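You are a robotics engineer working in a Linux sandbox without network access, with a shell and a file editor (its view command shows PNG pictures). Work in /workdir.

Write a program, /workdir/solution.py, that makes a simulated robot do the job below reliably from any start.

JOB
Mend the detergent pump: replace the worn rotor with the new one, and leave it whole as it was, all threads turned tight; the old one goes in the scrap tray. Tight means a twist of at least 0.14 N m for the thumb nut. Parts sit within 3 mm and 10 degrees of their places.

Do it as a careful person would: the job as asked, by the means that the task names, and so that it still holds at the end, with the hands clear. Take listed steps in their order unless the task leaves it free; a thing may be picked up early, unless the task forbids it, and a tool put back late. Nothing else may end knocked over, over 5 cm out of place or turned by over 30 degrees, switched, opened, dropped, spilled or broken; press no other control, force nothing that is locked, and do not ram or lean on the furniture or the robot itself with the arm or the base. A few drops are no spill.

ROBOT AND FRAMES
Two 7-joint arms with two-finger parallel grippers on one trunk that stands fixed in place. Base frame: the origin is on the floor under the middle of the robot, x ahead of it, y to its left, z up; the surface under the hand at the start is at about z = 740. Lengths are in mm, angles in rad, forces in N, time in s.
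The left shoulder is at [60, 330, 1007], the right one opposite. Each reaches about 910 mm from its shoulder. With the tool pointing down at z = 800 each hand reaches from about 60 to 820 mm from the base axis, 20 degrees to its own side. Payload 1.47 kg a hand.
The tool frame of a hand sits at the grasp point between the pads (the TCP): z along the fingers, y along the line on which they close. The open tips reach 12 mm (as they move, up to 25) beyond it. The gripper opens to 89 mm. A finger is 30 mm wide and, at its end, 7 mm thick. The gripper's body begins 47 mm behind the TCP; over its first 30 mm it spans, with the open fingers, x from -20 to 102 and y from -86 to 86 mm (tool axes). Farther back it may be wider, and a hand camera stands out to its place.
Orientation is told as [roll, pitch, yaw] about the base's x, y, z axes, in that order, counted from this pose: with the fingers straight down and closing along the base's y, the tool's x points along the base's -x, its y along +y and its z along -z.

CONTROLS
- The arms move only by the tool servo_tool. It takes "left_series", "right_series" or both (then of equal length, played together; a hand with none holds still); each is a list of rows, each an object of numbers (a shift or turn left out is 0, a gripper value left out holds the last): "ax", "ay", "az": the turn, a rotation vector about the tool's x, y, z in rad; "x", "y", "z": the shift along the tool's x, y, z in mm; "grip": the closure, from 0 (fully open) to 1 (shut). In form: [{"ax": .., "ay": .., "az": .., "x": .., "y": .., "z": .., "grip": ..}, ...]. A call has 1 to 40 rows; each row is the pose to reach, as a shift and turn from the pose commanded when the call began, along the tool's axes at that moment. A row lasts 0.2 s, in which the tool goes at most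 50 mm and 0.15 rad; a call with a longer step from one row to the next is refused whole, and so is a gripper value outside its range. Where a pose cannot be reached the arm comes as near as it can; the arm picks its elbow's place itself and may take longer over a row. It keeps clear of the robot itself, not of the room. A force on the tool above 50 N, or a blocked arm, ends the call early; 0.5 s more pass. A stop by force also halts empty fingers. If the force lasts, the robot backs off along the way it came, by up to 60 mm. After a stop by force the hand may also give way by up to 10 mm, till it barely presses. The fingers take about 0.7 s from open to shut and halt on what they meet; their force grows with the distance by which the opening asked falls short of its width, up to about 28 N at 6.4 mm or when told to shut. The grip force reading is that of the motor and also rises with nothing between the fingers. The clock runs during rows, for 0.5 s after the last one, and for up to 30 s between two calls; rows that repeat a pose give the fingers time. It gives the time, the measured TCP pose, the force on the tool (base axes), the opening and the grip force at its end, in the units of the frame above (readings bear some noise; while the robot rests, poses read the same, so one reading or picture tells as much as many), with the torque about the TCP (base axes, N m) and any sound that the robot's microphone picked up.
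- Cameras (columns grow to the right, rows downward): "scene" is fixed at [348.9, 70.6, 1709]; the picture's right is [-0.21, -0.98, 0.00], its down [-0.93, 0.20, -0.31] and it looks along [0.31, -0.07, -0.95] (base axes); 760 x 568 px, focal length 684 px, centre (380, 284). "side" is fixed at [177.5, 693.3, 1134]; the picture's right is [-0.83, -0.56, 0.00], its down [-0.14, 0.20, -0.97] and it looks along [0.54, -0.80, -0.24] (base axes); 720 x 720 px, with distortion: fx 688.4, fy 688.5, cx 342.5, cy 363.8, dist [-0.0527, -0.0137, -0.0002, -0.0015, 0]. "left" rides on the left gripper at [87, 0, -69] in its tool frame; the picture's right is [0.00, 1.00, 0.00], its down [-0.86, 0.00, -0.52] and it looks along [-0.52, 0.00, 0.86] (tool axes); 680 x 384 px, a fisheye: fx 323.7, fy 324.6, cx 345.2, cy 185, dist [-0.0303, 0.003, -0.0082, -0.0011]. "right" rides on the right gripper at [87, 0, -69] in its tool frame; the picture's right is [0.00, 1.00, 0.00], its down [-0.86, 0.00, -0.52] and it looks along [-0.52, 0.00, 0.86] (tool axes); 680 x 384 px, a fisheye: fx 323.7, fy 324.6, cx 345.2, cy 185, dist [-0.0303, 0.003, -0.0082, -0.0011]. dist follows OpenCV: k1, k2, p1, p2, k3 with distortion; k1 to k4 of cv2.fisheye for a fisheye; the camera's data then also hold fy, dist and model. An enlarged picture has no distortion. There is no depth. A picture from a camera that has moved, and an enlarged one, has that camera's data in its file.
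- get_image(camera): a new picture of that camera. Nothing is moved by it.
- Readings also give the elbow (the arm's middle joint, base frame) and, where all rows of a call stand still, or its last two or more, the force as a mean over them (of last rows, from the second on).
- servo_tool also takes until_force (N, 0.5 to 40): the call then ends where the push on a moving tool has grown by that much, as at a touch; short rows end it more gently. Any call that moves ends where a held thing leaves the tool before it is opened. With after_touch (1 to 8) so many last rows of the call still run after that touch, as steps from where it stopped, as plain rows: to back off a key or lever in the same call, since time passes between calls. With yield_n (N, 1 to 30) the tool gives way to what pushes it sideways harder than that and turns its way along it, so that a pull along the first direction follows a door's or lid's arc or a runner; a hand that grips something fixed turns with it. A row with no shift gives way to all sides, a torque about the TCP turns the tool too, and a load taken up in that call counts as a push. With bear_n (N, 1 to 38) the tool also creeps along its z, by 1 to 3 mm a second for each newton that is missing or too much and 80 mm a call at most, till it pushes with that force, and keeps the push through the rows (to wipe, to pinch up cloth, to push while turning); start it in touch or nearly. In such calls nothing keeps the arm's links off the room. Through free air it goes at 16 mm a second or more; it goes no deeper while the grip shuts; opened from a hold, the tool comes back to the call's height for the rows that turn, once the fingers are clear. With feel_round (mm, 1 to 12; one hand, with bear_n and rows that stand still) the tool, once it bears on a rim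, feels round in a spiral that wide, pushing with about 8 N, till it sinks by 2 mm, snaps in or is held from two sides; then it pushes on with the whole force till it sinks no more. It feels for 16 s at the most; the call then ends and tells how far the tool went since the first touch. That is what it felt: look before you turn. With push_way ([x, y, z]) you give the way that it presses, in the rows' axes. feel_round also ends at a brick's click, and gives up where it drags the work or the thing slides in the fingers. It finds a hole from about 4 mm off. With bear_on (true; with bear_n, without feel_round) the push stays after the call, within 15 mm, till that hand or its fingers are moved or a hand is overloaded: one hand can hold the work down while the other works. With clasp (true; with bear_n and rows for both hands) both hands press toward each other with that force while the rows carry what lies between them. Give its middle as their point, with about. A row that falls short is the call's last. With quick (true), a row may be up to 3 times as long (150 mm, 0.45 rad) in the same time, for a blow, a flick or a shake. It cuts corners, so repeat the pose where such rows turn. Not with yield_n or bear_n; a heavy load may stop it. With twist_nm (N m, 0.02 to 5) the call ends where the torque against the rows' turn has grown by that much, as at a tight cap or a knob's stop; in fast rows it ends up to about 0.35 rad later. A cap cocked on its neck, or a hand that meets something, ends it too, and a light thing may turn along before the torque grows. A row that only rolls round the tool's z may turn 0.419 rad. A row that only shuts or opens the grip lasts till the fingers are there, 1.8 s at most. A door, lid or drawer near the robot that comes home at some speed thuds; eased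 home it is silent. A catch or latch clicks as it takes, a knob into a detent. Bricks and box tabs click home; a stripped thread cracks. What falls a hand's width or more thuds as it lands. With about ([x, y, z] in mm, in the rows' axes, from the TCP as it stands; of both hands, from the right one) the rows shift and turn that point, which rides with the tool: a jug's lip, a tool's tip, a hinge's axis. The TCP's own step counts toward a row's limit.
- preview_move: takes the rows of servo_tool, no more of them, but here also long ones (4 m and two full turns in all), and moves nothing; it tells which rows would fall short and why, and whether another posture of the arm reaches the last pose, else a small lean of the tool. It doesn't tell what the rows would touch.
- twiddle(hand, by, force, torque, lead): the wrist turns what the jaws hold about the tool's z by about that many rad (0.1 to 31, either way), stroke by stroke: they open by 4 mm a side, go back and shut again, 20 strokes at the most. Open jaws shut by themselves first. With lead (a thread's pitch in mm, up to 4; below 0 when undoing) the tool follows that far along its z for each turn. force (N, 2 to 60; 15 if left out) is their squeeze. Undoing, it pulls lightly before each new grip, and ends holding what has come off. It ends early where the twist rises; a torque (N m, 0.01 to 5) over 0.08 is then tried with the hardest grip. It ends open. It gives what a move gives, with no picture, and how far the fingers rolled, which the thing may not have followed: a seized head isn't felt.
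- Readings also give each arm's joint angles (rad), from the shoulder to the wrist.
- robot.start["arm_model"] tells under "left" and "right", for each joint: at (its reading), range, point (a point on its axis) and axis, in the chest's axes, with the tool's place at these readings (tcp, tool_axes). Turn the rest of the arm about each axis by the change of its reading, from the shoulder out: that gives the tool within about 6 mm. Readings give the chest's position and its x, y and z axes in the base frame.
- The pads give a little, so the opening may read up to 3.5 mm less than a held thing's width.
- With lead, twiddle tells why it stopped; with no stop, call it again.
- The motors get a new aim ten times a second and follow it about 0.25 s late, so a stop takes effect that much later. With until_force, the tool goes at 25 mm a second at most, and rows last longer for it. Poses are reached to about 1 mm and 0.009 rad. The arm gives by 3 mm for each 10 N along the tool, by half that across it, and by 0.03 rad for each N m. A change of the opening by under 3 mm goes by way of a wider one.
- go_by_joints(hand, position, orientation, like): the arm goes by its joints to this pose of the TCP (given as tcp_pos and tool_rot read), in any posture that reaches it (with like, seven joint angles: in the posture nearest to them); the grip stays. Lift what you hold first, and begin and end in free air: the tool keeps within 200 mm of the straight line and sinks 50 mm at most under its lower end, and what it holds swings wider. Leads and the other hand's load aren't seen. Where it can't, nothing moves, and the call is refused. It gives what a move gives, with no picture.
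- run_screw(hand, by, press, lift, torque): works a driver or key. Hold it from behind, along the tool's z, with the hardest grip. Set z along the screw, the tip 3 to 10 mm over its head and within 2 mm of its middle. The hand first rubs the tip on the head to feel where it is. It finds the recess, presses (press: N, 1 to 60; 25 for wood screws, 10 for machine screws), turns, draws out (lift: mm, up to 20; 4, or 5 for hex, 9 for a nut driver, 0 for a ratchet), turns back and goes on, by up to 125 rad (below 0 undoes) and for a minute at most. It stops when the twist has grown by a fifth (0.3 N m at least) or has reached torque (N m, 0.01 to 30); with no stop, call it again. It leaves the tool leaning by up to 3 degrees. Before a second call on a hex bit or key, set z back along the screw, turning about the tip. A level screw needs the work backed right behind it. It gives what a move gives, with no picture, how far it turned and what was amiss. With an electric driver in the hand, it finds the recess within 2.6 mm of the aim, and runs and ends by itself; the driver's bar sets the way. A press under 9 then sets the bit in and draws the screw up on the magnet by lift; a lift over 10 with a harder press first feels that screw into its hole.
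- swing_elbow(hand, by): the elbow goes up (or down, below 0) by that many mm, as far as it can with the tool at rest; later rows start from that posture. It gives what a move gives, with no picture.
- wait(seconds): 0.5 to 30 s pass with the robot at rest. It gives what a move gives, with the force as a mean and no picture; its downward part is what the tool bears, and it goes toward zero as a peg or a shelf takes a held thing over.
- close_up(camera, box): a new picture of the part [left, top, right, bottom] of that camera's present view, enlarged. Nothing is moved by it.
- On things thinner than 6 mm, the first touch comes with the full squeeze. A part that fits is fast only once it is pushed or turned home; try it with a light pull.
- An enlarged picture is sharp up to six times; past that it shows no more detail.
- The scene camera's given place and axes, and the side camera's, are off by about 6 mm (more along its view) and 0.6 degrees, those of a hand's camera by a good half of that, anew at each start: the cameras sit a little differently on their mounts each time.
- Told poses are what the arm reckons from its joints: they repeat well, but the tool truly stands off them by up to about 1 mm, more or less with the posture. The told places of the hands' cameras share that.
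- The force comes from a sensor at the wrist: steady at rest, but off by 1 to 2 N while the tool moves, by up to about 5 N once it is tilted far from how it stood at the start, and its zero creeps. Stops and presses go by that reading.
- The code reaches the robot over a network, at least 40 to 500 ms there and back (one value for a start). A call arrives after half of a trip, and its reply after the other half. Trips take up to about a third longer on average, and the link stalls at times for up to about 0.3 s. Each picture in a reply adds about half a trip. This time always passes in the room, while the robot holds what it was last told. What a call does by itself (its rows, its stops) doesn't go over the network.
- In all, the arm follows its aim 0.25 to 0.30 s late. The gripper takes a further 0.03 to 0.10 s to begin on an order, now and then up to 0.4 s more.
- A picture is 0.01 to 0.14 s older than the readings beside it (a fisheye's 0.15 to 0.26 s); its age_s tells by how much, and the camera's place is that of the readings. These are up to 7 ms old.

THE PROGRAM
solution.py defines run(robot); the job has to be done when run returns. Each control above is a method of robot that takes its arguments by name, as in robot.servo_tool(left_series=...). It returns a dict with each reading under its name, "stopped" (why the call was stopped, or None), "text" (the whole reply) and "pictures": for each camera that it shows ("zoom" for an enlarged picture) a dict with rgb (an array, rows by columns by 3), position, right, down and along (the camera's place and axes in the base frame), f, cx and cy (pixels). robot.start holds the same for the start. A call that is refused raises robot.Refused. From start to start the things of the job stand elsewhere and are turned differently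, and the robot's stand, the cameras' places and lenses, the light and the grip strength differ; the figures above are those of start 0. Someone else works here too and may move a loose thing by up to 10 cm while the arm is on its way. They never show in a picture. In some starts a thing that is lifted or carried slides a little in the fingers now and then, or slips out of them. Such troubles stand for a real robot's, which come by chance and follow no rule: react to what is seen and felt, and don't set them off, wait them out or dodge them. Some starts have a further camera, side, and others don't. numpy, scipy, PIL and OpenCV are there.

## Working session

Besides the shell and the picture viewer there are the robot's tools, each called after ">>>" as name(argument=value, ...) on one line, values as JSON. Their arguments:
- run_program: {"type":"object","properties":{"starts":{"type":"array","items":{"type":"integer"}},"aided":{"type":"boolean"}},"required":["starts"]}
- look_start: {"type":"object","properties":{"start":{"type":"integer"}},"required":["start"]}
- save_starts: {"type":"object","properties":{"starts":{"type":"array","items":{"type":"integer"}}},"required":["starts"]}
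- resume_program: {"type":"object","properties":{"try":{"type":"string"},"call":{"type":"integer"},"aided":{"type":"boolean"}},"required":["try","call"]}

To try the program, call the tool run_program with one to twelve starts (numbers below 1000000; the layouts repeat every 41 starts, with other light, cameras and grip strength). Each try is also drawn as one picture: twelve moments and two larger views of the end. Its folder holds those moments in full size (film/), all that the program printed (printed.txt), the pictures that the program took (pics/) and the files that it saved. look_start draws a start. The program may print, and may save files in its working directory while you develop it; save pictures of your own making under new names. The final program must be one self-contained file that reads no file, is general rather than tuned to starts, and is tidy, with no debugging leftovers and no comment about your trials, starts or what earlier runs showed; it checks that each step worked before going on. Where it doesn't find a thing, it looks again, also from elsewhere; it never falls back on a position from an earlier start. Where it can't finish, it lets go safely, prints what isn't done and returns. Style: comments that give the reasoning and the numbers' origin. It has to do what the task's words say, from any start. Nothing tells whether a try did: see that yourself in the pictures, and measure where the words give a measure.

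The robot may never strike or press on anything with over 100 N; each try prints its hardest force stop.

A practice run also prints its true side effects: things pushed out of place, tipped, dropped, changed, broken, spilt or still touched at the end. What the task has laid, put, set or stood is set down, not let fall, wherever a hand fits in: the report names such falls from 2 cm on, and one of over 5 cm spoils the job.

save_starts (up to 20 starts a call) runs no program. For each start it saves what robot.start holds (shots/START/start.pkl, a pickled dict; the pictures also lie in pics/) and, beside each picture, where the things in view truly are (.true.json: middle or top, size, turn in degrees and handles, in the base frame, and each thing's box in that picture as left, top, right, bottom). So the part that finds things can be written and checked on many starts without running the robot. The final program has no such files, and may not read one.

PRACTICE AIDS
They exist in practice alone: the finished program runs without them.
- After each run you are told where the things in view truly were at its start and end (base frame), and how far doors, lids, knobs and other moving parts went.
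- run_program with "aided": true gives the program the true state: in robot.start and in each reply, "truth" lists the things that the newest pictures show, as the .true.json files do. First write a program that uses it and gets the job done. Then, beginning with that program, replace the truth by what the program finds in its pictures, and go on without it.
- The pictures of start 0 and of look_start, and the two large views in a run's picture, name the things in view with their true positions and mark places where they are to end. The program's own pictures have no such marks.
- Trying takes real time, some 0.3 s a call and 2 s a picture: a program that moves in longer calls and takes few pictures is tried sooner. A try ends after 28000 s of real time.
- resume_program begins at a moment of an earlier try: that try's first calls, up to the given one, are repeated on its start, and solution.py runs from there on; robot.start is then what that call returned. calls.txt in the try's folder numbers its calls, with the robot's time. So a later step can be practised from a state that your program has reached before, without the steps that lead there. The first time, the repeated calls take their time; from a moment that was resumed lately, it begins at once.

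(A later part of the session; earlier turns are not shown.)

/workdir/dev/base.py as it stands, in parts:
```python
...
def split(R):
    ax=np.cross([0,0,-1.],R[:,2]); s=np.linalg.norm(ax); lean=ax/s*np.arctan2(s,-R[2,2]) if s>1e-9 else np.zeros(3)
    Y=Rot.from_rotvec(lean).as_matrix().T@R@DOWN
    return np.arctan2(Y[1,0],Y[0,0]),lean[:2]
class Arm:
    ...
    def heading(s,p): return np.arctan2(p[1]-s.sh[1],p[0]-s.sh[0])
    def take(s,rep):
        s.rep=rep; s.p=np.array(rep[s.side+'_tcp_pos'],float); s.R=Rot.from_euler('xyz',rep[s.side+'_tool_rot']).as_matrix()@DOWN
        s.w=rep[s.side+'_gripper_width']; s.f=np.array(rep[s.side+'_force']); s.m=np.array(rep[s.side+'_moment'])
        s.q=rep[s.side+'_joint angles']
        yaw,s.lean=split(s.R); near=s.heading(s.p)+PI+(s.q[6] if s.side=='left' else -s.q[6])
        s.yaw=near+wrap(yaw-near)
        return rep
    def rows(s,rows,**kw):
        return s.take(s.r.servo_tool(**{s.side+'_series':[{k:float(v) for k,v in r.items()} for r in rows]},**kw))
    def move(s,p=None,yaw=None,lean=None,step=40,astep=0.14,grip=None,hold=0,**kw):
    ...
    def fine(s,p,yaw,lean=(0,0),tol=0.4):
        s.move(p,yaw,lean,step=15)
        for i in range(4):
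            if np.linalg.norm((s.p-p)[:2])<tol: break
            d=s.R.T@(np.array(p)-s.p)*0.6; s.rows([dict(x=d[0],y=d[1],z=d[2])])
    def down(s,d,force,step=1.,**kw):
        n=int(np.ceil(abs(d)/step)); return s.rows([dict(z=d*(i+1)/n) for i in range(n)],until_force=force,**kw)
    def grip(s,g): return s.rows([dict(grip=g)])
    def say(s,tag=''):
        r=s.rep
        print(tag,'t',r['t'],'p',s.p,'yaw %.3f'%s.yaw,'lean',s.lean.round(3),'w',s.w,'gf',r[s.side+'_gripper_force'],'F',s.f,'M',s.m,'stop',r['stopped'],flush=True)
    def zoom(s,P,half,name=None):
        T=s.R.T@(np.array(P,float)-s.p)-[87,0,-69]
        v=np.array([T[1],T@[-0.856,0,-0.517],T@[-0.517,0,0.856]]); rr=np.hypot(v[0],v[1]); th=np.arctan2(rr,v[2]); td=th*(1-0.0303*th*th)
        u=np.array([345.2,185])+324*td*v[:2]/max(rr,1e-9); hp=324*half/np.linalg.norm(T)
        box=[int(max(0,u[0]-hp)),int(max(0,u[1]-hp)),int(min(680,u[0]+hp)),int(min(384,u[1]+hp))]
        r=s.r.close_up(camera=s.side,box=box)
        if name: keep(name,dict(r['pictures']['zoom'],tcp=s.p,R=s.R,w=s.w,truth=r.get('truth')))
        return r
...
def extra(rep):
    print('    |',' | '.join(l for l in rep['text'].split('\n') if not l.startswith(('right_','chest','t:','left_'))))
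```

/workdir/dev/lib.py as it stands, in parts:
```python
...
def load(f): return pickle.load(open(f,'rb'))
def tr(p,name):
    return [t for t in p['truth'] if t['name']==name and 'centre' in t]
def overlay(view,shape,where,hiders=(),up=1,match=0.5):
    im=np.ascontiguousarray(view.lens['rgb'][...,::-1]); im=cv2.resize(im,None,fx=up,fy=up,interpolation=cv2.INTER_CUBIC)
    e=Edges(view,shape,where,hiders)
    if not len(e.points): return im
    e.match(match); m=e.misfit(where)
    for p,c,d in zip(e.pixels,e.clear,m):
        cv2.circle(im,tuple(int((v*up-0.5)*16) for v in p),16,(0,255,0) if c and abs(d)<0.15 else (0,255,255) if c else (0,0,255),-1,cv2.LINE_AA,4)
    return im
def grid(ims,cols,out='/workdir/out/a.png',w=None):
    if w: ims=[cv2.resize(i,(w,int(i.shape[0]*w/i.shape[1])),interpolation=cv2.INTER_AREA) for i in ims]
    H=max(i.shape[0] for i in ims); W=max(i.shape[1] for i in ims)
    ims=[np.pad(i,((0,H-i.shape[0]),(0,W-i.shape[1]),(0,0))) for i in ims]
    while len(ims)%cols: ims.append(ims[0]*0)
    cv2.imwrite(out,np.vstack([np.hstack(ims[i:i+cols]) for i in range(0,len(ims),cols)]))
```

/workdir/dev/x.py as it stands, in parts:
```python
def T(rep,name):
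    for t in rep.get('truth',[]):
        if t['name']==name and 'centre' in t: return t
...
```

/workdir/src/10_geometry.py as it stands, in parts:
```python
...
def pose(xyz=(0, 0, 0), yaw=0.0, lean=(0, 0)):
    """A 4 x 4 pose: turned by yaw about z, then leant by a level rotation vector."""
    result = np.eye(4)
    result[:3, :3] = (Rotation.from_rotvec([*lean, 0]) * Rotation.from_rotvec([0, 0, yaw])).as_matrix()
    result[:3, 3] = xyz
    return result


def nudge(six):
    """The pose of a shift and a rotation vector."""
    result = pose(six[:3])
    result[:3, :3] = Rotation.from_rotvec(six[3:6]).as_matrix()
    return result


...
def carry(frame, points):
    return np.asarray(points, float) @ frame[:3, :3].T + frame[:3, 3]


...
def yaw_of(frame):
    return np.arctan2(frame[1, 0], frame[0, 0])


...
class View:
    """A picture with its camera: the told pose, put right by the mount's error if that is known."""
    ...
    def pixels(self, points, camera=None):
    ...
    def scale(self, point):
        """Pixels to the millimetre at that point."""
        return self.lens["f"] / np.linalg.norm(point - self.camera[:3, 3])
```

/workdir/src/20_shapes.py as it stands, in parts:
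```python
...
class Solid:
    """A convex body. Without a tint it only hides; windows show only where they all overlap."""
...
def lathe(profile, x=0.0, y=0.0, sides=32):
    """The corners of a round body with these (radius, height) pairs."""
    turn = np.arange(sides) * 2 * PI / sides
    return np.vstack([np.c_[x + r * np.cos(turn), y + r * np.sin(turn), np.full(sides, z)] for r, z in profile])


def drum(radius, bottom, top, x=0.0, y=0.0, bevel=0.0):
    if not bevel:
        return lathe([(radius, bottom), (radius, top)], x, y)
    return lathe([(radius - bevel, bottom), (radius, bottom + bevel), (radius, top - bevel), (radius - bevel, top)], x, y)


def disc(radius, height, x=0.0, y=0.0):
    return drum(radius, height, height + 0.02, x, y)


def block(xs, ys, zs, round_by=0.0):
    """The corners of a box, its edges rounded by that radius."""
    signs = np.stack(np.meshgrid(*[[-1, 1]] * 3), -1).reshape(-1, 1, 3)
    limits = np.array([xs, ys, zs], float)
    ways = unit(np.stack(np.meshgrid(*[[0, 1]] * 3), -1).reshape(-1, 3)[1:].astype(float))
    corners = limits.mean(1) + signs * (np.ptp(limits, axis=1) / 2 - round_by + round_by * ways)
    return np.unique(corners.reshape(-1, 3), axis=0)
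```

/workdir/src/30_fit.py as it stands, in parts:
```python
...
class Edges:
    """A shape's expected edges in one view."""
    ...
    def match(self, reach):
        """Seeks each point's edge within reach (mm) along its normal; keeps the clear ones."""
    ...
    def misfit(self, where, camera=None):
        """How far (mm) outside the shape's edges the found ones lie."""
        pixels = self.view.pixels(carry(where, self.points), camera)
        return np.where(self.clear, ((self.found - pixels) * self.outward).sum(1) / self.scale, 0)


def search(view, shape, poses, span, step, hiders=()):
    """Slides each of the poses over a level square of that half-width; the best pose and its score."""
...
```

View /workdir/out/a.png

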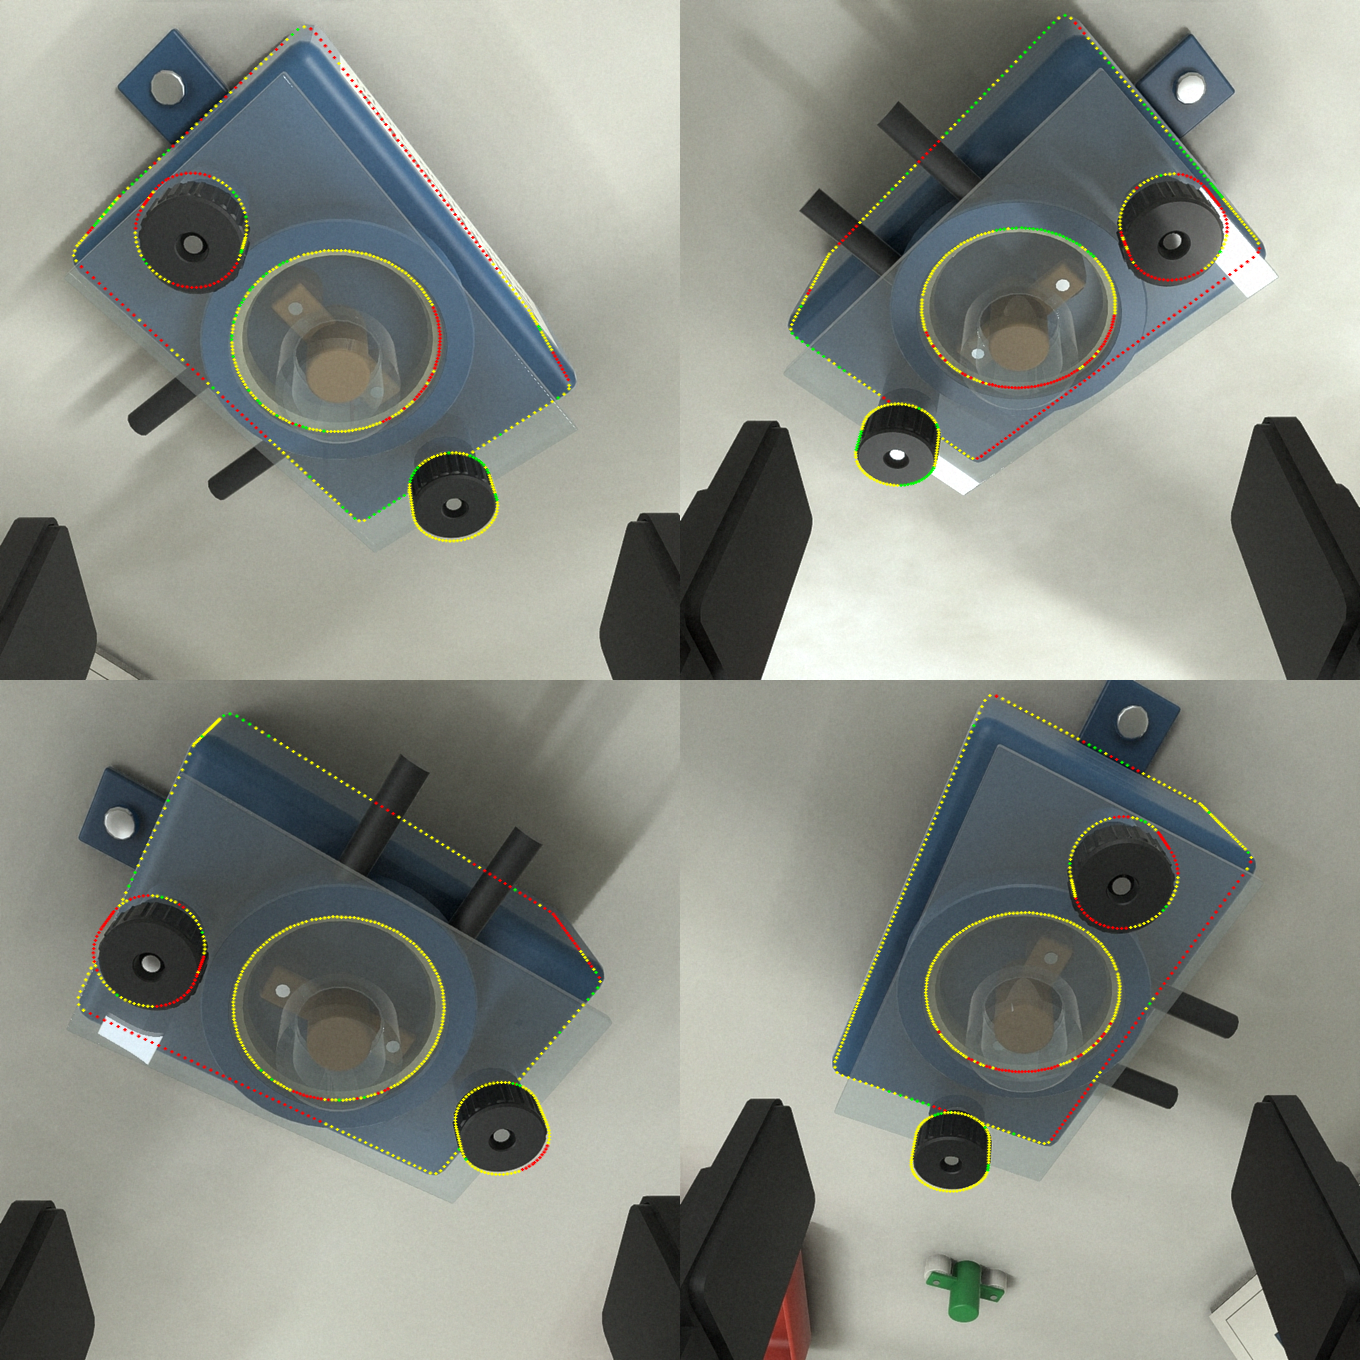

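```bash
cd /workdir && cat >> dev/lib.py <<'E'
from scipy.spatial import cKDTree
def tune(mk,D,free,items,spread,rounds=6,reach=(2,1.5,1,0.6,0.5,0.4),prior=3.0):
    """items: list of dict(view, where, hiders). Adjusts dims in D."""
    for it in range(rounds):
        rc=reach[min(it,len(reach)-1)]
        S=mk(D); SS=[mk({**D,k:D[k]+0.1}) for k in free]
        H=np.eye(len(free))/prior**2*0.01; g=np.zeros(len(free)); tot=[]
        for I in items:
            v=I['view']; hid=I.get('hiders',()); sp=np.array(I.get('spread',spread),float)
            w,q,_=fit([v],S,I['where'],sp,[hid],reach=rc); I['where']=w; I['q']=q
            e=Edges(v,S,w,hid); e.match(rc); r=e.misfit(w); ok=e.clear
            def mis(S2,w2):
                e2=Edges(v,S2,w2,hid,spacing=0.5)
                key=lambda px,n,t:np.c_[px,n*30,t*30]
                d,j=cKDTree(key(e2.pixels,e2.outward,e2.tints)).query(key(e.pixels,e.outward,e.tints))
                out=((e.found-e2.pixels[j])*e2.outward[j]).sum(1)/e.scale
                return out
            r0=mis(S,w); J=np.stack([np.clip((mis(S2,w)-r0)/0.1,-2,2) for S2 in SS],1)
            P=np.stack([(e.misfit(w@nudge(np.eye(6)[i]*sp[i]*1e-2))-r)/1e-2 for i in range(6) if sp[i]>0],1)
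            wt=e.weight/np.sqrt(1+((r)/max(0.35*rc,0.12))**2)
            J*=wt[:,None]; P*=wt[:,None]; rr=r*wt
            A=P@np.linalg.solve(P.T@P+np.eye(P.shape[1])*0.06,P.T)
            J2=J-A@J; H+=J.T@J2; g+=J2.T@rr; tot+=list(r[ok])
        st=-np.linalg.solve(H,g)
        for k,s in zip(free,st): D[k]=round(float(D[k]+np.clip(s,-1.5,1.5)),2)
        print(it,'mad %.3f'%np.median(np.abs(tot)),'q %.2f'%np.mean([I['q'] for I in items]),{k:D[k] for k in free},flush=True)
    return D
E
cat > dev/t1.py <<'E'
exec(open('/workdir/dev/lib.py').read())
def mk(d):
    S=[Solid(block((-d['bx'],d['bx']),(-d['by'],d['by2']),(d['bz0'],d['bz']),d['br']),BLUE,coarse=2),
       Solid(disc(d['r1'],58),WARM,window=True),Solid(disc(d['r2'],d['z2']),WARM,window=True),Solid(drum(d['hr'],57.9,57.95),BLUE)]
    S[-1].tint=None
    for x in(-48,48): S.append(Solid(drum(d['nr'],d['nz'],78,x,0,d['nb']),DARK))
    return S[:3]+S[4:]
D=dict(bx=60,by=40,by2=40,bz=46,bz0=0,br=3,r1=27,r2=27,z2=56,nr=11,nz=67,nb=0.6,hr=35)
S=mk(D); items=[]
for s in (3,5,8):
    for k in range(4):
        p=load(f'runs/011_start{s}/cal{k}.pkl'); v=View(p); c=tr(p,'pump cover')[0]['centre']
        g,sc=search(v,S[1:],[pose([c[0],c[1],740],PI/2)],10,1.0); g=fit([v],S[1:],g,[3,3,3,.01,.01,.03])[0]
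        items.append(dict(view=v,where=g))
tune(mk,D,'bx by by2 bz bz0 br r1 r2 z2 nr nz nb'.split(),items,[3,3,3,.006,.006,.02],rounds=8,reach=(3,2,2,1.5,1,0.8,0.6,0.5))
grid([overlay(I['view'],mk(D),I['where']) for I in items[:4]],2)
E
time python dev/t1.py
```

```text
0 mad 0.728 q 0.39 {'bx': 61.0, 'by': 40.89, 'by2': 41.01, 'bz': 46.82, 'bz0': 1.5, 'br': 4.39, 'r1': 28.22, 'r2': 27.92, 'z2': 55.86, 'nr': 11.22, 'nz': 67.25, 'nb': 0.83}
1 mad 0.261 q 0.56 {'bx': 61.37, 'by': 41.37, 'by2': 41.36, 'bz': 46.46, 'bz0': 3.0, 'br': 4.44, 'r1': 28.43, 'r2': 28.13, 'z2': 55.76, 'nr': 11.29, 'nz': 67.14, 'nb': 1.02}
2 mad 0.209 q 0.61 {'bx': 61.61, 'by': 41.78, 'by2': 41.63, 'bz': 46.17, 'bz0': 4.03, 'br': 4.5, 'r1': 28.48, 'r2': 28.18, 'z2': 55.82, 'nr': 11.3, 'nz': 66.98, 'nb': 1.13}
3 mad 0.182 q 0.63 {'bx': 61.71, 'by': 41.92, 'by2': 41.87, 'bz': 45.93, 'bz0': 4.32, 'br': 4.4, 'r1': 28.49, 'r2': 28.2, 'z2': 55.85, 'nr': 11.31, 'nz': 67.01, 'nb': 1.14}
4 mad 0.164 q 0.64 {'bx': 61.75, 'by': 41.88, 'by2': 42.03, 'bz': 45.7, 'bz0': 3.8, 'br': 4.14, 'r1': 28.48, 'r2': 28.2, 'z2': 55.89, 'nr': 11.32, 'nz': 67.14, 'nb': 1.11}
5 mad 0.154 q 0.64 {'bx': 61.77, 'by': 41.83, 'by2': 42.15, 'bz': 45.54, 'bz0': 3.11, 'br': 3.93, 'r1': 28.47, 'r2': 28.21, 'z2': 55.9, 'nr': 11.33, 'nz': 67.25, 'nb': 1.07}
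6 mad 0.143 q 0.65 {'bx': 61.78, 'by': 41.79, 'by2': 42.24, 'bz': 45.5, 'bz0': 2.64, 'br': 3.8, 'r1': 28.43, 'r2': 28.21, 'z2': 55.96, 'nr': 11.34, 'nz': 67.47, 'nb': 0.98}
7 mad 0.141 q 0.65 {'bx': 61.78, 'by': 41.75, 'by2': 42.31, 'bz': 45.43, 'bz0': 2.2, 'br': 3.66, 'r1': 28.41, 'r2': 28.22, 'z2': 56.0, 'nr': 11.34, 'nz': 67.63, 'nb': 0.91}
real	0m13.844s
user	0m23.707s
sys	0m0.099s
```

View /workdir/out/a.png

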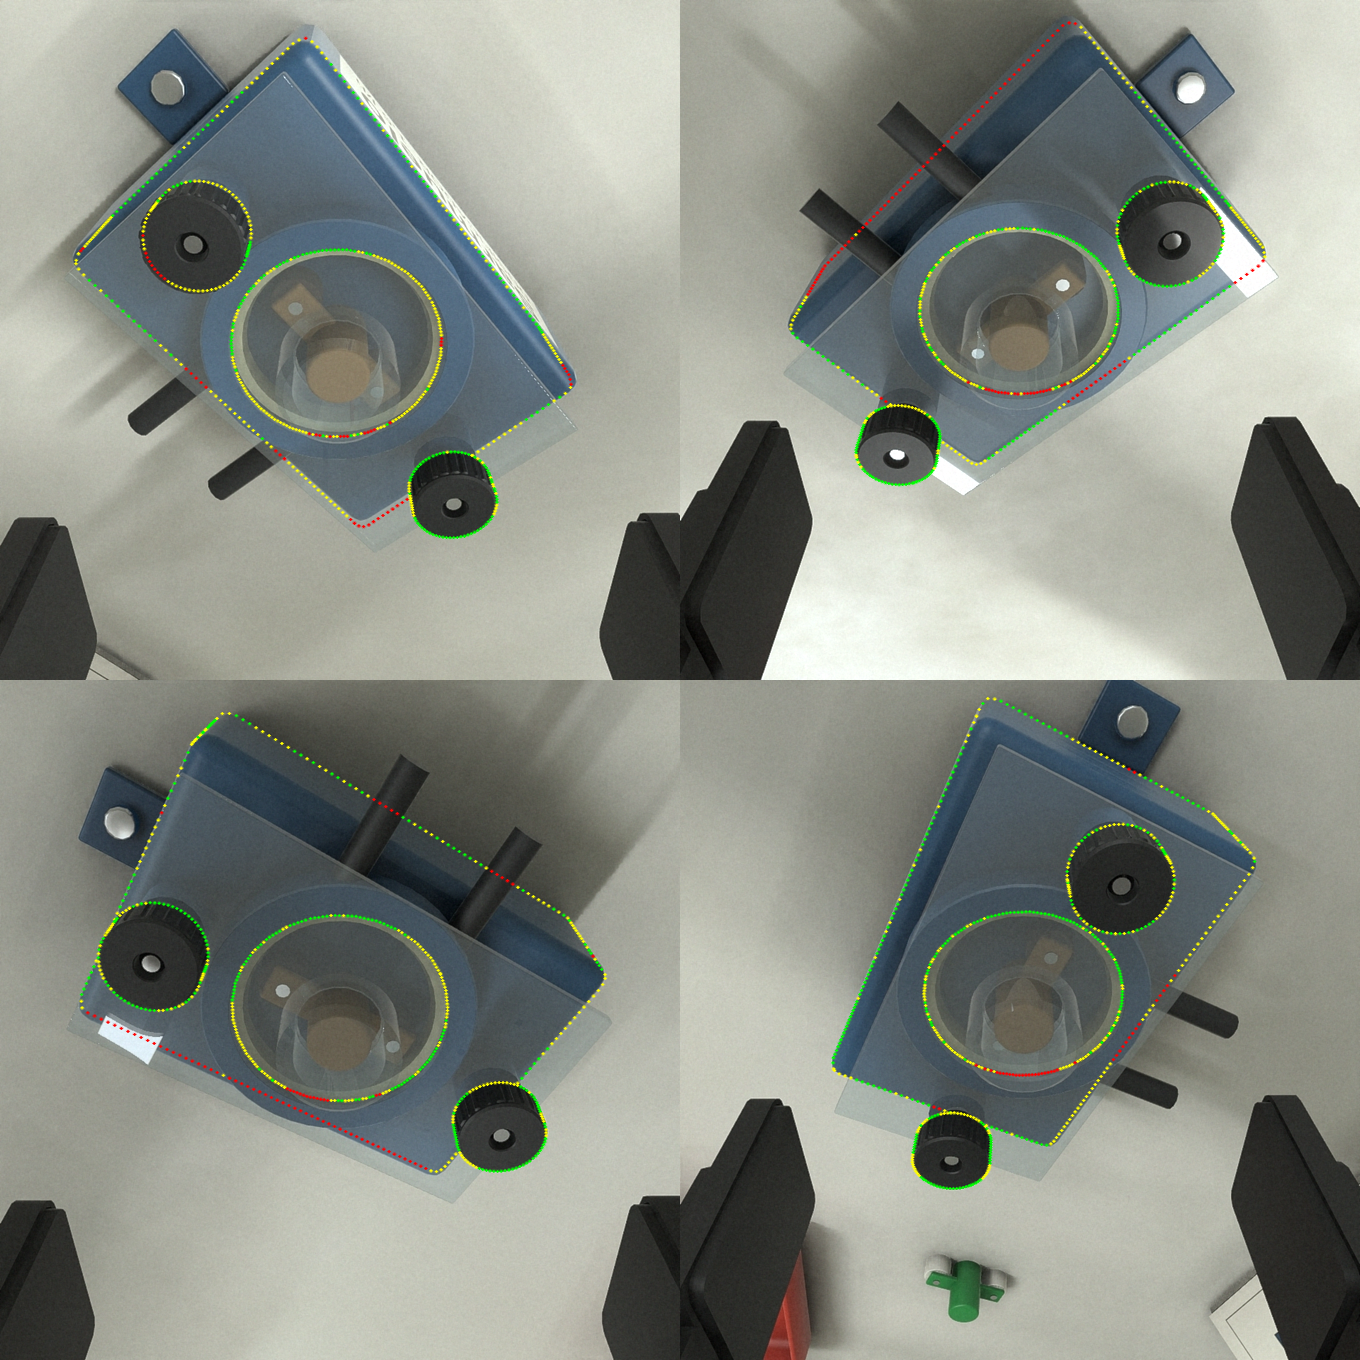

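```bash
cd /workdir && cat > dev/t1.py <<'E'
exec(open('/workdir/dev/lib.py').read())
def mk(d):
    S=[Solid(disc(d['r1'],58),WARM,window=True),Solid(disc(d['r2'],d['z2']),WARM,window=True)]
    for x in(-48,48): S.append(Solid(lathe([(d['nr']-d['nb0'],d['nz']),(d['nr'],d['nz']+1),(d['nr'],77),(d['nr']-d['nb'],78)],x,0),DARK))
    return S
D=dict(r1=28.3,r2=28.2,z2=56,nr=11.3,nz=67.5,nb=0.9,nb0=0.5)
S=mk(D); items=[]; ST=(2,3,4,5,6,7,8,9,11,12,13)
for s in ST:
    for k in range(4):
        p=load(f'runs/011_start{s}/cal{k}.pkl'); v=View(p); c=tr(p,'pump cover')[0]['centre']
        g,sc=search(v,S,[pose([c[0],c[1],740],PI/2)],10,1.0); g=fit([v],S,g,[3,3,3,.01,.01,.03])[0]
        items.append(dict(view=v,where=g,c=c))
tune(mk,D,'r1 r2 z2 nr nz nb nb0'.split(),items[::2],[3,3,3,.006,.006,.02],rounds=6,reach=(1.5,1,0.8,0.6,0.5))
S=mk(D)
def calibrate(views,singles):
    g=pose(np.mean([w[:3,3] for w in singles],0),yaw_of(singles[0]))
    P=np.array([[48,0,78],[-48,0,78],[0,28,57],[0,-28,57.]])
    sp=np.array([30,30,30,.1,3,3,3,.006,.006,.006])
    def res(u):
        x=u*sp; w=pose(x[:3])@g@pose(yaw=x[3]); m=nudge(x[4:])
        return np.r_[np.concatenate([((v.pixels(carry(w,P),v.told@m)-v.pixels(carry(s,P),v.told))/v.scale(w[:3,3])).ravel() for v,s in zip(views,singles)])/0.15,u]
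    r=least_squares(res,np.zeros(10)); x=r.x*sp
    return pose(x[:3])@g@pose(yaw=x[3]),nudge(x[4:]),x[4:],np.std(r.fun[:-10])*0.15
for i,s in enumerate(ST):
    I=items[4*i:4*i+4]; vs=[j['view'] for j in I]; ws=[fit([j['view']],S,j['where'],[3,3,3,.006,.006,.02]) for j in I]
    w,m,x,sd=calibrate(vs,[a[0] for a in ws])
    print(s,w[:3,3]-[*I[0]['c'][:2],740],'yaw %.2f'%np.degrees(yaw_of(w)-PI/2),'mount',x[:3],np.degrees(x[3:]),'sd %.3f'%sd,np.array([a[1] for a in ws]))
grid([overlay(I['view'],mk(D),I['where']) for I in items[::11]],2)
E
time python dev/t1.py
```

```text
0 mad 0.108 q 0.87 {'r1': 28.32, 'r2': 28.24, 'z2': 56.06, 'nr': 11.33, 'nz': 67.75, 'nb': 0.72, 'nb0': 0.46}
1 mad 0.102 q 0.88 {'r1': 28.29, 'r2': 28.24, 'z2': 56.15, 'nr': 11.35, 'nz': 67.89, 'nb': 0.66, 'nb0': 0.47}
2 mad 0.098 q 0.88 {'r1': 28.27, 'r2': 28.24, 'z2': 56.19, 'nr': 11.36, 'nz': 67.97, 'nb': 0.62, 'nb0': 0.46}
3 mad 0.096 q 0.88 {'r1': 28.25, 'r2': 28.24, 'z2': 56.25, 'nr': 11.36, 'nz': 68.04, 'nb': 0.58, 'nb0': 0.46}
4 mad 0.094 q 0.88 {'r1': 28.23, 'r2': 28.23, 'z2': 56.32, 'nr': 11.36, 'nz': 68.09, 'nb': 0.53, 'nb0': 0.46}
5 mad 0.093 q 0.88 {'r1': 28.21, 'r2': 28.22, 'z2': 56.4, 'nr': 11.36, 'nz': 68.15, 'nb': 0.47, 'nb0': 0.46}
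2 [-0.21  1.2   1.4 ] yaw 0.17 mount [-2.79  2.13 -1.33] [-0.34 -0.13  0.09] sd 0.203 [0.87 0.84 0.91 0.84]
3 [1.3  0.8  5.55] yaw -0.09 mount [ -1.81  -1.71 -12.17] [-0.63  0.66  0.69] sd 0.735 [0.91 0.82 0.91 0.81]
4 [0.45 0.04 0.27] yaw 0.13 mount [-0.23 -1.51 -0.38] [-0.06  0.05 -0.05] sd 0.134 [0.87 0.83 0.9  0.8 ]
5 [-0.12 -0.11  3.65] yaw -0.26 mount [-0.54  0.92  2.28] [-0.27 -0.18 -0.16] sd 0.201 [0.85 0.79 0.92 0.8 ]
6 [ 0.36 -0.72 14.39] yaw -0.43 mount [  0.75   5.77 -14.77] [-1.12  0.1   0.31] sd 0.520 [0.88 0.82 0.87 0.81]
7 [ 1.14  0.43 40.71] yaw 0.99 mount [ -0.4   20.81 -35.23] [ 0.71  0.7  -0.26] sd 0.677 [0.86 0.8  0.93 0.79]
8 [-0.    0.47  1.34] yaw 0.19 mount [-0.34 -0.77 -1.76] [-0.16 -0.05 -0.25] sd 0.285 [0.86 0.77 0.86 0.79]
9 [-0.34 -0.65  1.86] yaw -0.10 mount [ 0.79 -1.23 -4.34] [-0.26 -0.42 -0.17] sd 0.178 [0.87 0.83 0.88 0.81]
11 [ 1.01 -0.62 16.39] yaw -0.09 mount [ -0.84   7.76 -16.08] [-0.57 -0.46 -0.53] sd 0.549 [0.89 0.84 0.91 0.78]
12 [ 0.49 -0.52  1.64] yaw -0.20 mount [ 3.22  0.03 -0.83] [ 0.24 -0.12  0.12] sd 0.325 [0.85 0.82 0.87 0.84]
13 [-1.29 -0.23 -3.68] yaw 0.30 mount [-1.5  -4.21 -1.55] [-0.11 -0.05  0.03] sd 0.098 [0.85 0.84 0.89 0.8 ]
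real	0m14.024s
user	0m13.854s
sys	0m0.317s
```

```bash
cd /workdir && cut -c1-150 runs/007_start0/calls.txt | tail -75 | head -40; cut -c1-220 runs/007_start0/printed.txt | head -40
```

```text
137 525.0 s close_up
138 527.7 s servo_tool
139 527.8 s close_up
140 529.1 s servo_tool
141 530.1 s servo_tool
142 530.1 s close_up
143 535.2 s servo_tool
144 535.3 s close_up
145 537.4 s servo_tool
146 538.2 s servo_tool
147 539.1 s servo_tool
148 539.2 s close_up
149 544.4 s servo_tool
150 544.5 s close_up
151 546.2 s servo_tool
152 547.9 s servo_tool
153 548.7 s servo_tool
154 548.8 s close_up
155 550.3 s servo_tool
156 552.3 s servo_tool
157 553.1 s servo_tool
158 553.9 s servo_tool
159 554.8 s servo_tool
160 555.6 s servo_tool
161 557.4 s servo_tool
162 558.6 s servo_tool
163 558.7 s close_up
164 560.2 s servo_tool
165 561.0 s servo_tool
166 561.1 s close_up
167 563.7 s servo_tool
168 563.8 s close_up
169 565.1 s servo_tool
170 565.9 s servo_tool
171 566.0 s close_up
172 571.9 s servo_tool
173 572.0 s close_up
174 573.5 s servo_tool
175 574.5 s servo_tool
176 574.6 s close_up
tilt t 491.1 p [520.4 219.2 950.1] yaw 1.571 lean [0.997 0.596] w 16.0 gf 27.9 F [-0.2  0.4  0.1] M [-0.03  0.04  0.05] stop None
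worn down t 499.5 p [ 4.700e+02 -3.000e-01  7.796e+02] yaw 1.572 lean [-0.     0.002] w 16.0 gf 27.7 F [0.  0.4 0.6] M [-0.09 -0.01  0.01] stop stopped in row 12 (left hand): the force on the tool changed by as much as w
    T worn rotor [469.0, 1.0, 753.0] yaw -90.0 tilt 0 [740.0, 765.0]
new t 510.2 p [572.2 -34.8 776.9] yaw 2.442 lean [ 0.    -0.003] w 16.0 gf 28.3 F [0.  0.5 0.2] M [-0.07 -0.02  0.01] stop None
    T new rotor [571.0, -35.0, 837.0] yaw -40.0 tilt 0 [824.0, 849.0]
    T new rotor [621.0, 110.0, 817.0] yaw -90.0 tilt 0 [805.0, 830.0]
hover t 516.6 p [621.6 110.1 841.6] yaw 1.569 lean [0.002 0.003] w 16.0 gf 27.8 F [-0.1  0.4  0.2] M [-0.05 -0.02  0.01] stop None
press [1.5, 0] t 519.3 p [621.  109.7 836.1] yaw 1.569 lean [0.002 0.003] w 16.0 gf 27.8 F [-0.7  0.4  0.6] M [-0.06 -0.01  0.  ] stop stopped in row 10 (left hand): the force on the tool changed by as much as was asked;
    T new rotor [621.0, 110.0, 812.0] yaw -90.0 tilt 0 [799.0, 824.0]
up t 520.6 p [621.3 109.8 843.4] yaw 1.569 lean [0.002 0.003] w 16.0 gf 28.2 F [0.  0.4 0. ] M [-0.06 -0.01  0.  ] stop None
    T new rotor [620.0, 112.0, 818.0] yaw -90.0 tilt 0 [805.0, 831.0]
hover t 524.9 p [620.4 110.9 841.8] yaw 1.569 lean [-0.    -0.005] w 16.0 gf 27.8 F [-0.7  0.5  0.3] M [-0.08 -0.11  0.  ] stop None
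press [0, 1.0] t 527.7 p [620.6 110.2 835.9] yaw 1.569 lean [-0.    -0.005] w 16.0 gf 27.6 F [ 0.  -0.1  0.7] M [-0.1  0.   0. ] stop stopped in row 10 (left hand): the force on the tool changed by as much as was asked; 
    T new rotor [620.0, 110.0, 811.0] yaw -90.0 tilt 0 [799.0, 824.0]
up t 529.1 p [620.4 110.8 843.3] yaw 1.569 lean [-0.    -0.005] w 16.0 gf 28.1 F [0.1 0.6 0.1] M [-0.09  0.   -0.01] stop None
    T new rotor [620.0, 111.0, 817.0] yaw -89.0 tilt 0 [804.0, 830.0]
hover t 530.1 p [620.5 110.7 841.8] yaw 1.578 lean [0.002 0.003] w 16.0 gf 27.7 F [-0.4  0.6 -0.1] M [-0.07 -0.06  0.  ] stop None
press [0.6, 0.6] t 535.2 p [620.8 110.  823.1] yaw 1.578 lean [-0.     0.003] w 16.0 gf 27.5 F [-0.1 -1.1  1.1] M [-0.13 -0.02  0.  ] stop stopped in row 22 (left hand): the force on the tool changed by as much as was as
    T new rotor [620.0, 110.0, 799.0] yaw -89.0 tilt 0 [786.0, 811.0]
up t 537.4 p [620.8 111.1 842.8] yaw 1.578 lean [0.002 0.003] w 16.0 gf 28.2 F [-0.2  0.7  0.1] M [-0.1  -0.04 -0.01] stop None
    T new rotor [619.0, 110.0, 818.0] yaw -90.0 tilt 0 [805.0, 830.0]
hover t 539.1 p [619.7 110.1 842.2] yaw 1.569 lean [0.002 0.003] w 16.0 gf 28.0 F [0.  0.6 0.1] M [-0.09 -0.01 -0.01] stop None
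press [0, 0] t 544.4 p [620.5 109.4 823.2] yaw 1.569 lean [0.002 0.003] w 16.0 gf 28.0 F [-0.2  0.7  0.9] M [-0.1  -0.03  0.  ] stop stopped in row 22 (left hand): the force on the tool changed by as much as was asked; t
    T new rotor [620.0, 110.0, 799.0] yaw -90.0 tilt 0 [786.0, 811.0]
bear t 546.2 p [620.6 109.2 823.1] yaw 1.569 lean [0. 0.] w 16.0 gf 27.8 F [-2.9  2.4  9.7] M [-0.1   0.04 -0.01] stop None
    | left joints allow a turn about the tool's z of: [2.269, -4.712]
    T new rotor [620.0, 110.0, 799.0] yaw -90.0 tilt 0 [786.0, 811.0]
cover t 557.4 p [499.8 200.7 769.7] yaw 1.571 lean [-0.     0.002] w 30.0 gf 28.0 F [-0.2  0.3  0.1] M [-0.04 -0.06  0.  ] stop None
    T pump cover [621.0, 109.0, 832.0] yaw -90.0 tilt 0 [821.0, 843.0]
hover t 561.0 p [621.5 109.7 851. ] yaw 1.571 lean [-0.     0.002] w 30.0 gf 27.8 F [0.  0.6 0. ] M [-0.09 -0.01  0.  ] stop None
press [1.5, 0] t 563.7 p [621.4 109.7 845.3] yaw 1.571 lean [-0.     0.002] w 30.0 gf 26.9 F [-0.4  0.6  0.6] M [-0.07  0.    0.02] stop stopped in row 10 (left hand): the force on the tool changed by as much as was aske
    T pump cover [621.0, 109.0, 826.0] yaw -90.0 tilt 0 [815.0, 837.0]
up t 565.1 p [621.1 109.8 852.4] yaw 1.571 lean [-0.     0.002] w 30.0 gf 27.6 F [ 0.   0.7 -0.2] M [-0.09 -0.01 -0.01] stop None
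    T pump cover [620.0, 109.0, 832.0] yaw -90.0 tilt 0 [821.0, 843.0]
hover t 565.9 p [620.3 110.1 850.9] yaw 1.571 lean [-0.     0.002] w 30.0 gf 28.0 F [ 0.   0.4 -0.4] M [-0.05 -0.02  0.  ] stop None
press [0, 0] t 571.9 p [620.8 110.1 827.9] yaw 1.571 lean [-0.     0.002] w 30.0 gf 27.7 F [-0.1  0.6  0.6] M [-0.06 -0.05  0.  ] stop stopped in row 26 (left hand): the force on the tool changed by as much as was asked;
    T pump cover [620.0, 109.0, 809.0] yaw -90.0 tilt 0 [798.0, 820.0]
    T pump cover [620.0, 109.0, 809.0] yaw -90.0 tilt 0 [798.0, 820.0]
nut t 582.8 p [619.7 259.6 767.9] yaw 1.570 lean [-0.002  0.   ] w 21.6 gf 27.8 F [0.  0.5 0.4] M [-0.07 -0.01  0.  ] stop None
    T thumb nut [621.0, 160.0, 830.0] yaw 172.0 tilt 0 [822.0, 838.0]
```

```bash
cd /workdir && sed -n 116,140p runs/007_start0/calls.txt | cut -c1-100; sed -n '/^def run/,$p' runs/007_start0/solution.py | head -30 | cut -c1-260; python - <<'E'
import pickle
p=pickle.load(open('runs/007_start0/new_table.pkl','rb')); print(p['tcp'],p['truth'])
E
```

```text
116 507.2 s servo_tool
117 508.0 s servo_tool
118 508.9 s servo_tool
119 508.9 s close_up
120 510.2 s servo_tool
121 511.5 s servo_tool
122 511.6 s close_up
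123 513.6 s servo_tool
124 513.7 s close_up
125 514.8 s servo_tool
126 515.8 s servo_tool
127 516.6 s servo_tool
128 516.7 s close_up
129 519.3 s servo_tool
130 519.4 s close_up
131 520.6 s servo_tool
132 521.5 s servo_tool
133 522.3 s servo_tool
134 523.1 s servo_tool
135 524.0 s servo_tool
136 524.9 s servo_tool
137 525.0 s close_up
138 527.7 s servo_tool
139 527.8 s close_up
140 529.1 s servo_tool
def run(robot):
    L=Arm(robot,'left'); Y=np.pi/2; V=(0,0)
    # look at the worn rotor's bore with the side camera
    L.move([560,120,930],Y,V); L.move([520,220,950],Y,(1.0,0.6)); L.say('tilt')
    pic=robot.get_image(camera='side')['pictures']['side']
    P=L.p+L.R[:,2]*35-pic['position']; u=pic['cx']+pic['f']*(P@pic['right'])/(P@pic['along']); v=pic['cy']+pic['f']*(P@pic['down'])/(P@pic['along'])
    robot.close_up(camera='side',box=[int(u-50),int(v-50),int(u+50),int(v+50)])
    L.move([560,120,900],Y,V); L.move([470,0,880],Y,V); L.move([470,0,790],Y,V); L.down(20,2); L.say('worn down'); L.grip(0.6); L.move([470,0,850])
    r=L.zoom([470,0,752],40,'worn_table'); truth(r,'worn')
    y=np.radians(140)
    L.move([572,-35,850],y,V); r=L.zoom([572,-35,752],40,'new_table')
    L.fine([572,-35,778],y); r=L.zoom([572,-35,752],40,'new_between'); L.grip(1); L.say('new'); L.move([572,-35,860]); r=L.zoom(L.p-[0,0,22],35,'new_held'); truth(r,'new')
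    L.move([620,110,870],Y,V); r=L.zoom([620,110,800],40,'shaft_hover')
    for off in ([1.5,0],[0,1.0],[0.6,0.6],[0,0]):
        L.fine([620+off[0],110+off[1],842],Y); r=L.zoom([620,110,805],30); truth(r,'new'); L.say('hover')
        L.down(22,4); L.say('press %s'%off); r=L.zoom([620,110,805],30); truth(r,'new')
        if np.any(off): L.down(-(843-L.p[2]),20,step=3); L.say('up')
    L.rows([{}]*5,bear_n=10); L.say('bear'); extra(L.rep)
    L.grip(0.68); L.move([620,110,860]); r=L.zoom([620,110,800],40,'new_in'); truth(r,'new')
    L.move([500,200,860],Y,V,grip=0.4); L.fine([500,200,770],Y); L.grip(1); L.say('cover'); L.move([500,200,860]); r=L.zoom([500,200,835],70,'cover_held')
    L.move([620,110,860],Y,V); 
    for off in ([1.5,0],[0,0]):
        L.fine([620+off[0],110+off[1],851],Y); r=L.zoom([620,110,815],70,'cover_hover'); truth(r,'cover'); L.say('hover')
        L.down(30,4); L.say('press %s'%off); r=L.zoom([620,110,805],70); truth(r,'cover')
        if np.any(off): L.down(-(852-L.p[2]),20,step=3); L.say('up')
    L.grip(0.4); L.move([620,110,870]); r=L.zoom([620,110,805],75,'cover_on'); truth(r,'cover')
    L.move([620,260,860],Y,V,grip=0.55); L.fine([620,260,768],Y); L.grip(1); L.say('nut'); L.move([620,260,860]); r=L.zoom([620,260,842],20,'nut_held')
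    L.move([620,158,860],Y,V); 
    for off in ([2,0],[0,1.3],[0,0]):
        L.fine([620+off[0],158+off[1],849],Y); r=L.zoom([620,158,822],25,'nut_hover'); truth(r,'nut'); L.say('hover')
[572.4 -35.6 849.8] [{'name': 'new rotor', 'centre': [572.0, -35.0, 753.0], 'size': [47.0, 16.0, 25.0], 'yaw': -40.0, 'tilt': 0, 'foot_top_z': [740.0, 765.0]}, {'name': 'pump cover', 'centre': [500.0, 200.0, 751.0], 'size': [120.0, 72.0, 22.0], 'yaw': -90.0, 'tilt': 0, 'foot_top_z': [740.0, 762.0]}, {'name': 'thumb nut', 'centre': [620.0, 260.0, 748.0], 'size': [22.0, 22.0, 16.0], 'yaw': 173.0, 'tilt': 0, 'foot_top_z': [740.0, 756.0]}, {'name': 'thumb nut', 'centre': [520.0, 62.0, 748.0], 'size': [22.0, 22.0, 16.0], 'yaw': 90.0, 'tilt': 0, 'foot_top_z': [740.0, 756.0]}, {'name': 'worn rotor', 'centre': [469.0, 1.0, 753.0], 'size': [47.0, 16.0, 25.0], 'yaw': -90.0, 'tilt': 0, 'foot_top_z': [740.0, 765.0]}, {'name': 'scrap tray', 'top': [655.0, -158.0, 744.0], 'size': [114.0, 94.0], 'yaw': 175.0}, {'name': 'scrap tray', 'centre': [655.0, -158.0, 754.0], 'size': [120.0, 100.0, 28.0], 'yaw': 175.0, 'tilt': 0, 'foot_top_z': [740.0, 768.0]}, {'name': 'leaflet', 'centre': [984.0, 96.0, 873.0], 'size': [420.0, 193.0, 265.0], 'yaw': -87.0, 'tilt': 0, 'foot_top_z': [740.0, 1005.0]}]
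```

```bash
cd /workdir && cat > dev/x.py <<'E'
def inhand(L,r,name):
    for t in r.get('truth',[]):
        if t['name']==name and 'centre' in t: print('    in hand',L.R.T@(t['centre']-L.p),t['centre'],t['yaw'],t['tilt'])
def run(robot):
    np.set_printoptions(suppress=True,precision=2)
    L=Arm(robot,'left'); V=(0,0); Y=np.pi/2
    L.move([L.p[0],L.p[1],870],grip=0.3)
    for name,P,half,z in (('pump',[620,110,795],62,865),('worn',[469,1,752],35,830),('new',[572,-35,752],35,830),('cover',[500,200,748],75,850),('nut',[620,260,748],22,820)):
        h=L.heading(P); A=(1.0,2.5,3.8,5.3)
        if L.yaw-h>PI: A=A[::-1]
        L.move([P[0],P[1],870],h+A[0],V)
        for k,a in enumerate(A):
            L.move([P[0],P[1],z],h+a,V,hold=1+k%2); r=L.zoom(P,half,'%s%d'%(name,k)); pic=r['pictures']['zoom']
            c=L.R.T@(pic['position']-L.p); p0=L.p; R0=L.R; L.take(robot.wait(seconds=0.5)); print(name,k,c,L.p-p0,Rot.from_matrix(R0.T@L.R).as_rotvec()*1000,pic['age_s'])
        L.move([P[0],P[1],870])
    y=np.radians(140)
    L.move([572,-35,870],y,V,grip=0.55); L.fine([572,-35,778],y); L.grip(1); L.move([572,-35,860]); L.move([620,110,860],Y,V)
    for k,off in enumerate(([1.5,0],[0,-1.5],[-2,1.5],[0.8,0.8])):
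        L.move([620+off[0],110+off[1],842],Y,V,hold=2); r=L.zoom([620,110,805],42,'rhover%d'%k); inhand(L,r,'new rotor')
        L.down(20,3); L.say('touch'); r=L.zoom([620,110,805],42,'rtouch%d'%k)
        L.rows([{}]*3,bear_n=6,feel_round=4); L.say('felt'); extra(L.rep); r=L.zoom([620,110,805],42,'rfelt%d'%k); inhand(L,r,'new rotor')
        L.down(-(843-L.p[2]),20,step=3)
E
cat dev/base.py dev/x.py > solution.py; sed -n 110,116p runs/007_start0/calls.txt
```

```text
110 501.6 s servo_tool
111 501.6 s close_up
112 503.8 s servo_tool
113 503.8 s close_up
114 505.5 s servo_tool
115 506.4 s servo_tool
116 507.2 s servo_tool
```

>>> resume_program(try="runs/007_start0", call=114, aided=true)

```text
start 0: the program ran to its end; ended at 659 s after 105 calls; force stops 0; side effects: dp rotor is still touched; picture: runs/012_start0/film.png
truly, at the start (base frame, mm): new rotor middle [572.0, -35.0, 753.0], turned -40.0 degrees; pump cover middle [620.0, 110.0, 809.0], turned -90.0 degrees; thumb nut middle [620.0, 158.0, 810.0], turned -90.0 degrees; thumb nut middle [620.0, 62.0, 810.0], turned -90.0 degrees; worn rotor middle [620.0, 110.0, 799.0], turned -90.0 degrees; scrap tray top [655.0, -158.0, 744.0], turned 175.0 degrees; scrap tray middle [655.0, -158.0, 754.0], turned 175.0 degrees
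truly, at the end (base frame, mm): new rotor middle [619.0, 111.0, 818.0], turned -90.0 degrees; pump cover middle [500.0, 200.0, 751.0], turned -90.0 degrees; thumb nut middle [620.0, 260.0, 748.0], turned 173.0 degrees; thumb nut middle [520.0, 62.0, 748.0], turned 90.0 degrees; worn rotor middle [469.0, 1.0, 753.0], turned -90.0 degrees; scrap tray top [655.0, -158.0, 744.0], turned 175.0 degrees; scrap tray middle [655.0, -158.0, 754.0], turned 175.0 degrees; leaflet middle [984.0, 96.0, 873.0], turned -87.0 degrees
as much as was asked; the commanded pose now lies on the row's line, as far along as the tool got
felt t 633.2 p [619.2 109.8 824.3] yaw 1.571 lean [ 0.   -0.02] w 16.0 gf 27.8 F [1.2 1.2 1.3] M [-0.04 -0.03 -0.01] stop stopped in row 3 (left hand): it sank and bears again, or is held from two sides; the commanded pose is now the measured one
    | left joints allow a turn about the tool's z of: [2.443, -4.887] | the left tool went since the first touch: [-1.2, 0.1, 0.1] | stopped in row 3 (left hand): it sank and bears again, or is held from two sides; the commanded pose is now the measured one
    in hand [-0.2  -0.37 25.31] [620.0, 110.0, 799.0] -90.0 1
    in hand [-0.15  0.23 26.1 ] [618.0, 112.0, 815.0] -90.0 0
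touch t 638.8 p [618.3 111.4 838.2] yaw 1.573 lean [ 0.   -0.01] w 16.0 gf 28.3 F [1.5 0.5 1.3] M [-0.06 -0.07  0.01] stop stopped in row 7 (left hand): the force on the tool changed by as much as was asked; the commanded pose now lies on the row's line, as far along as the tool got
felt t 643.1 p [620.  110.6 824.1] yaw 1.569 lean [-0.01  0.  ] w 16.0 gf 27.7 F [-0.2  0.4  0.7] M [-0.04 -0.03  0.01] stop stopped in row 3 (left hand): it sank and bears again, or is held from two sides; the commanded pose is now the measured one
    | left joints allow a turn about the tool's z of: [2.269, -4.887] | the left tool went since the first touch: [1.8, -0.9, -13.9] | stopped in row 3 (left hand): it sank and bears again, or is held from two sides; the commanded pose is now the measured one
    in hand [ 0.47 -0.1  25.1 ] [620.0, 110.0, 799.0] -90.0 0
    in hand [ 0.27 -0.2  25.1 ] [621.0, 111.0, 816.0] -90.0 0
touch t 651.4 p [620.6 110.7 824.2] yaw 1.567 lean [-0.01  0.  ] w 16.0 gf 28.3 F [-0.1 -0.2  0.9] M [-0.08 -0.04  0.02] stop stopped in row 20 (left hand): the force on the tool changed by as much as was asked; the commanded pose now lies on the row's line, as far along as the tool got
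felt t 657.1 p [619.4 110.6 824.3] yaw 1.566 lean [-0.01 -0.02] w 16.0 gf 27.8 F [1.1 0.  1.2] M [-0.09  0.    0.  ] stop stopped in row 3 (left hand): it sank and bears again, or is held from two sides; the commanded pose is now the measured one
    | left joints allow a turn about the tool's z of: [2.269, -4.887] | the left tool went since the first touch: [-1.3, 0.0, 0.1] | stopped in row 3 (left hand): it sank and bears again, or is held from two sides; the commanded pose is now the measured one
    in hand [ 0.47 -0.15 25.31] [620.0, 110.0, 799.0] -90.0 1
```

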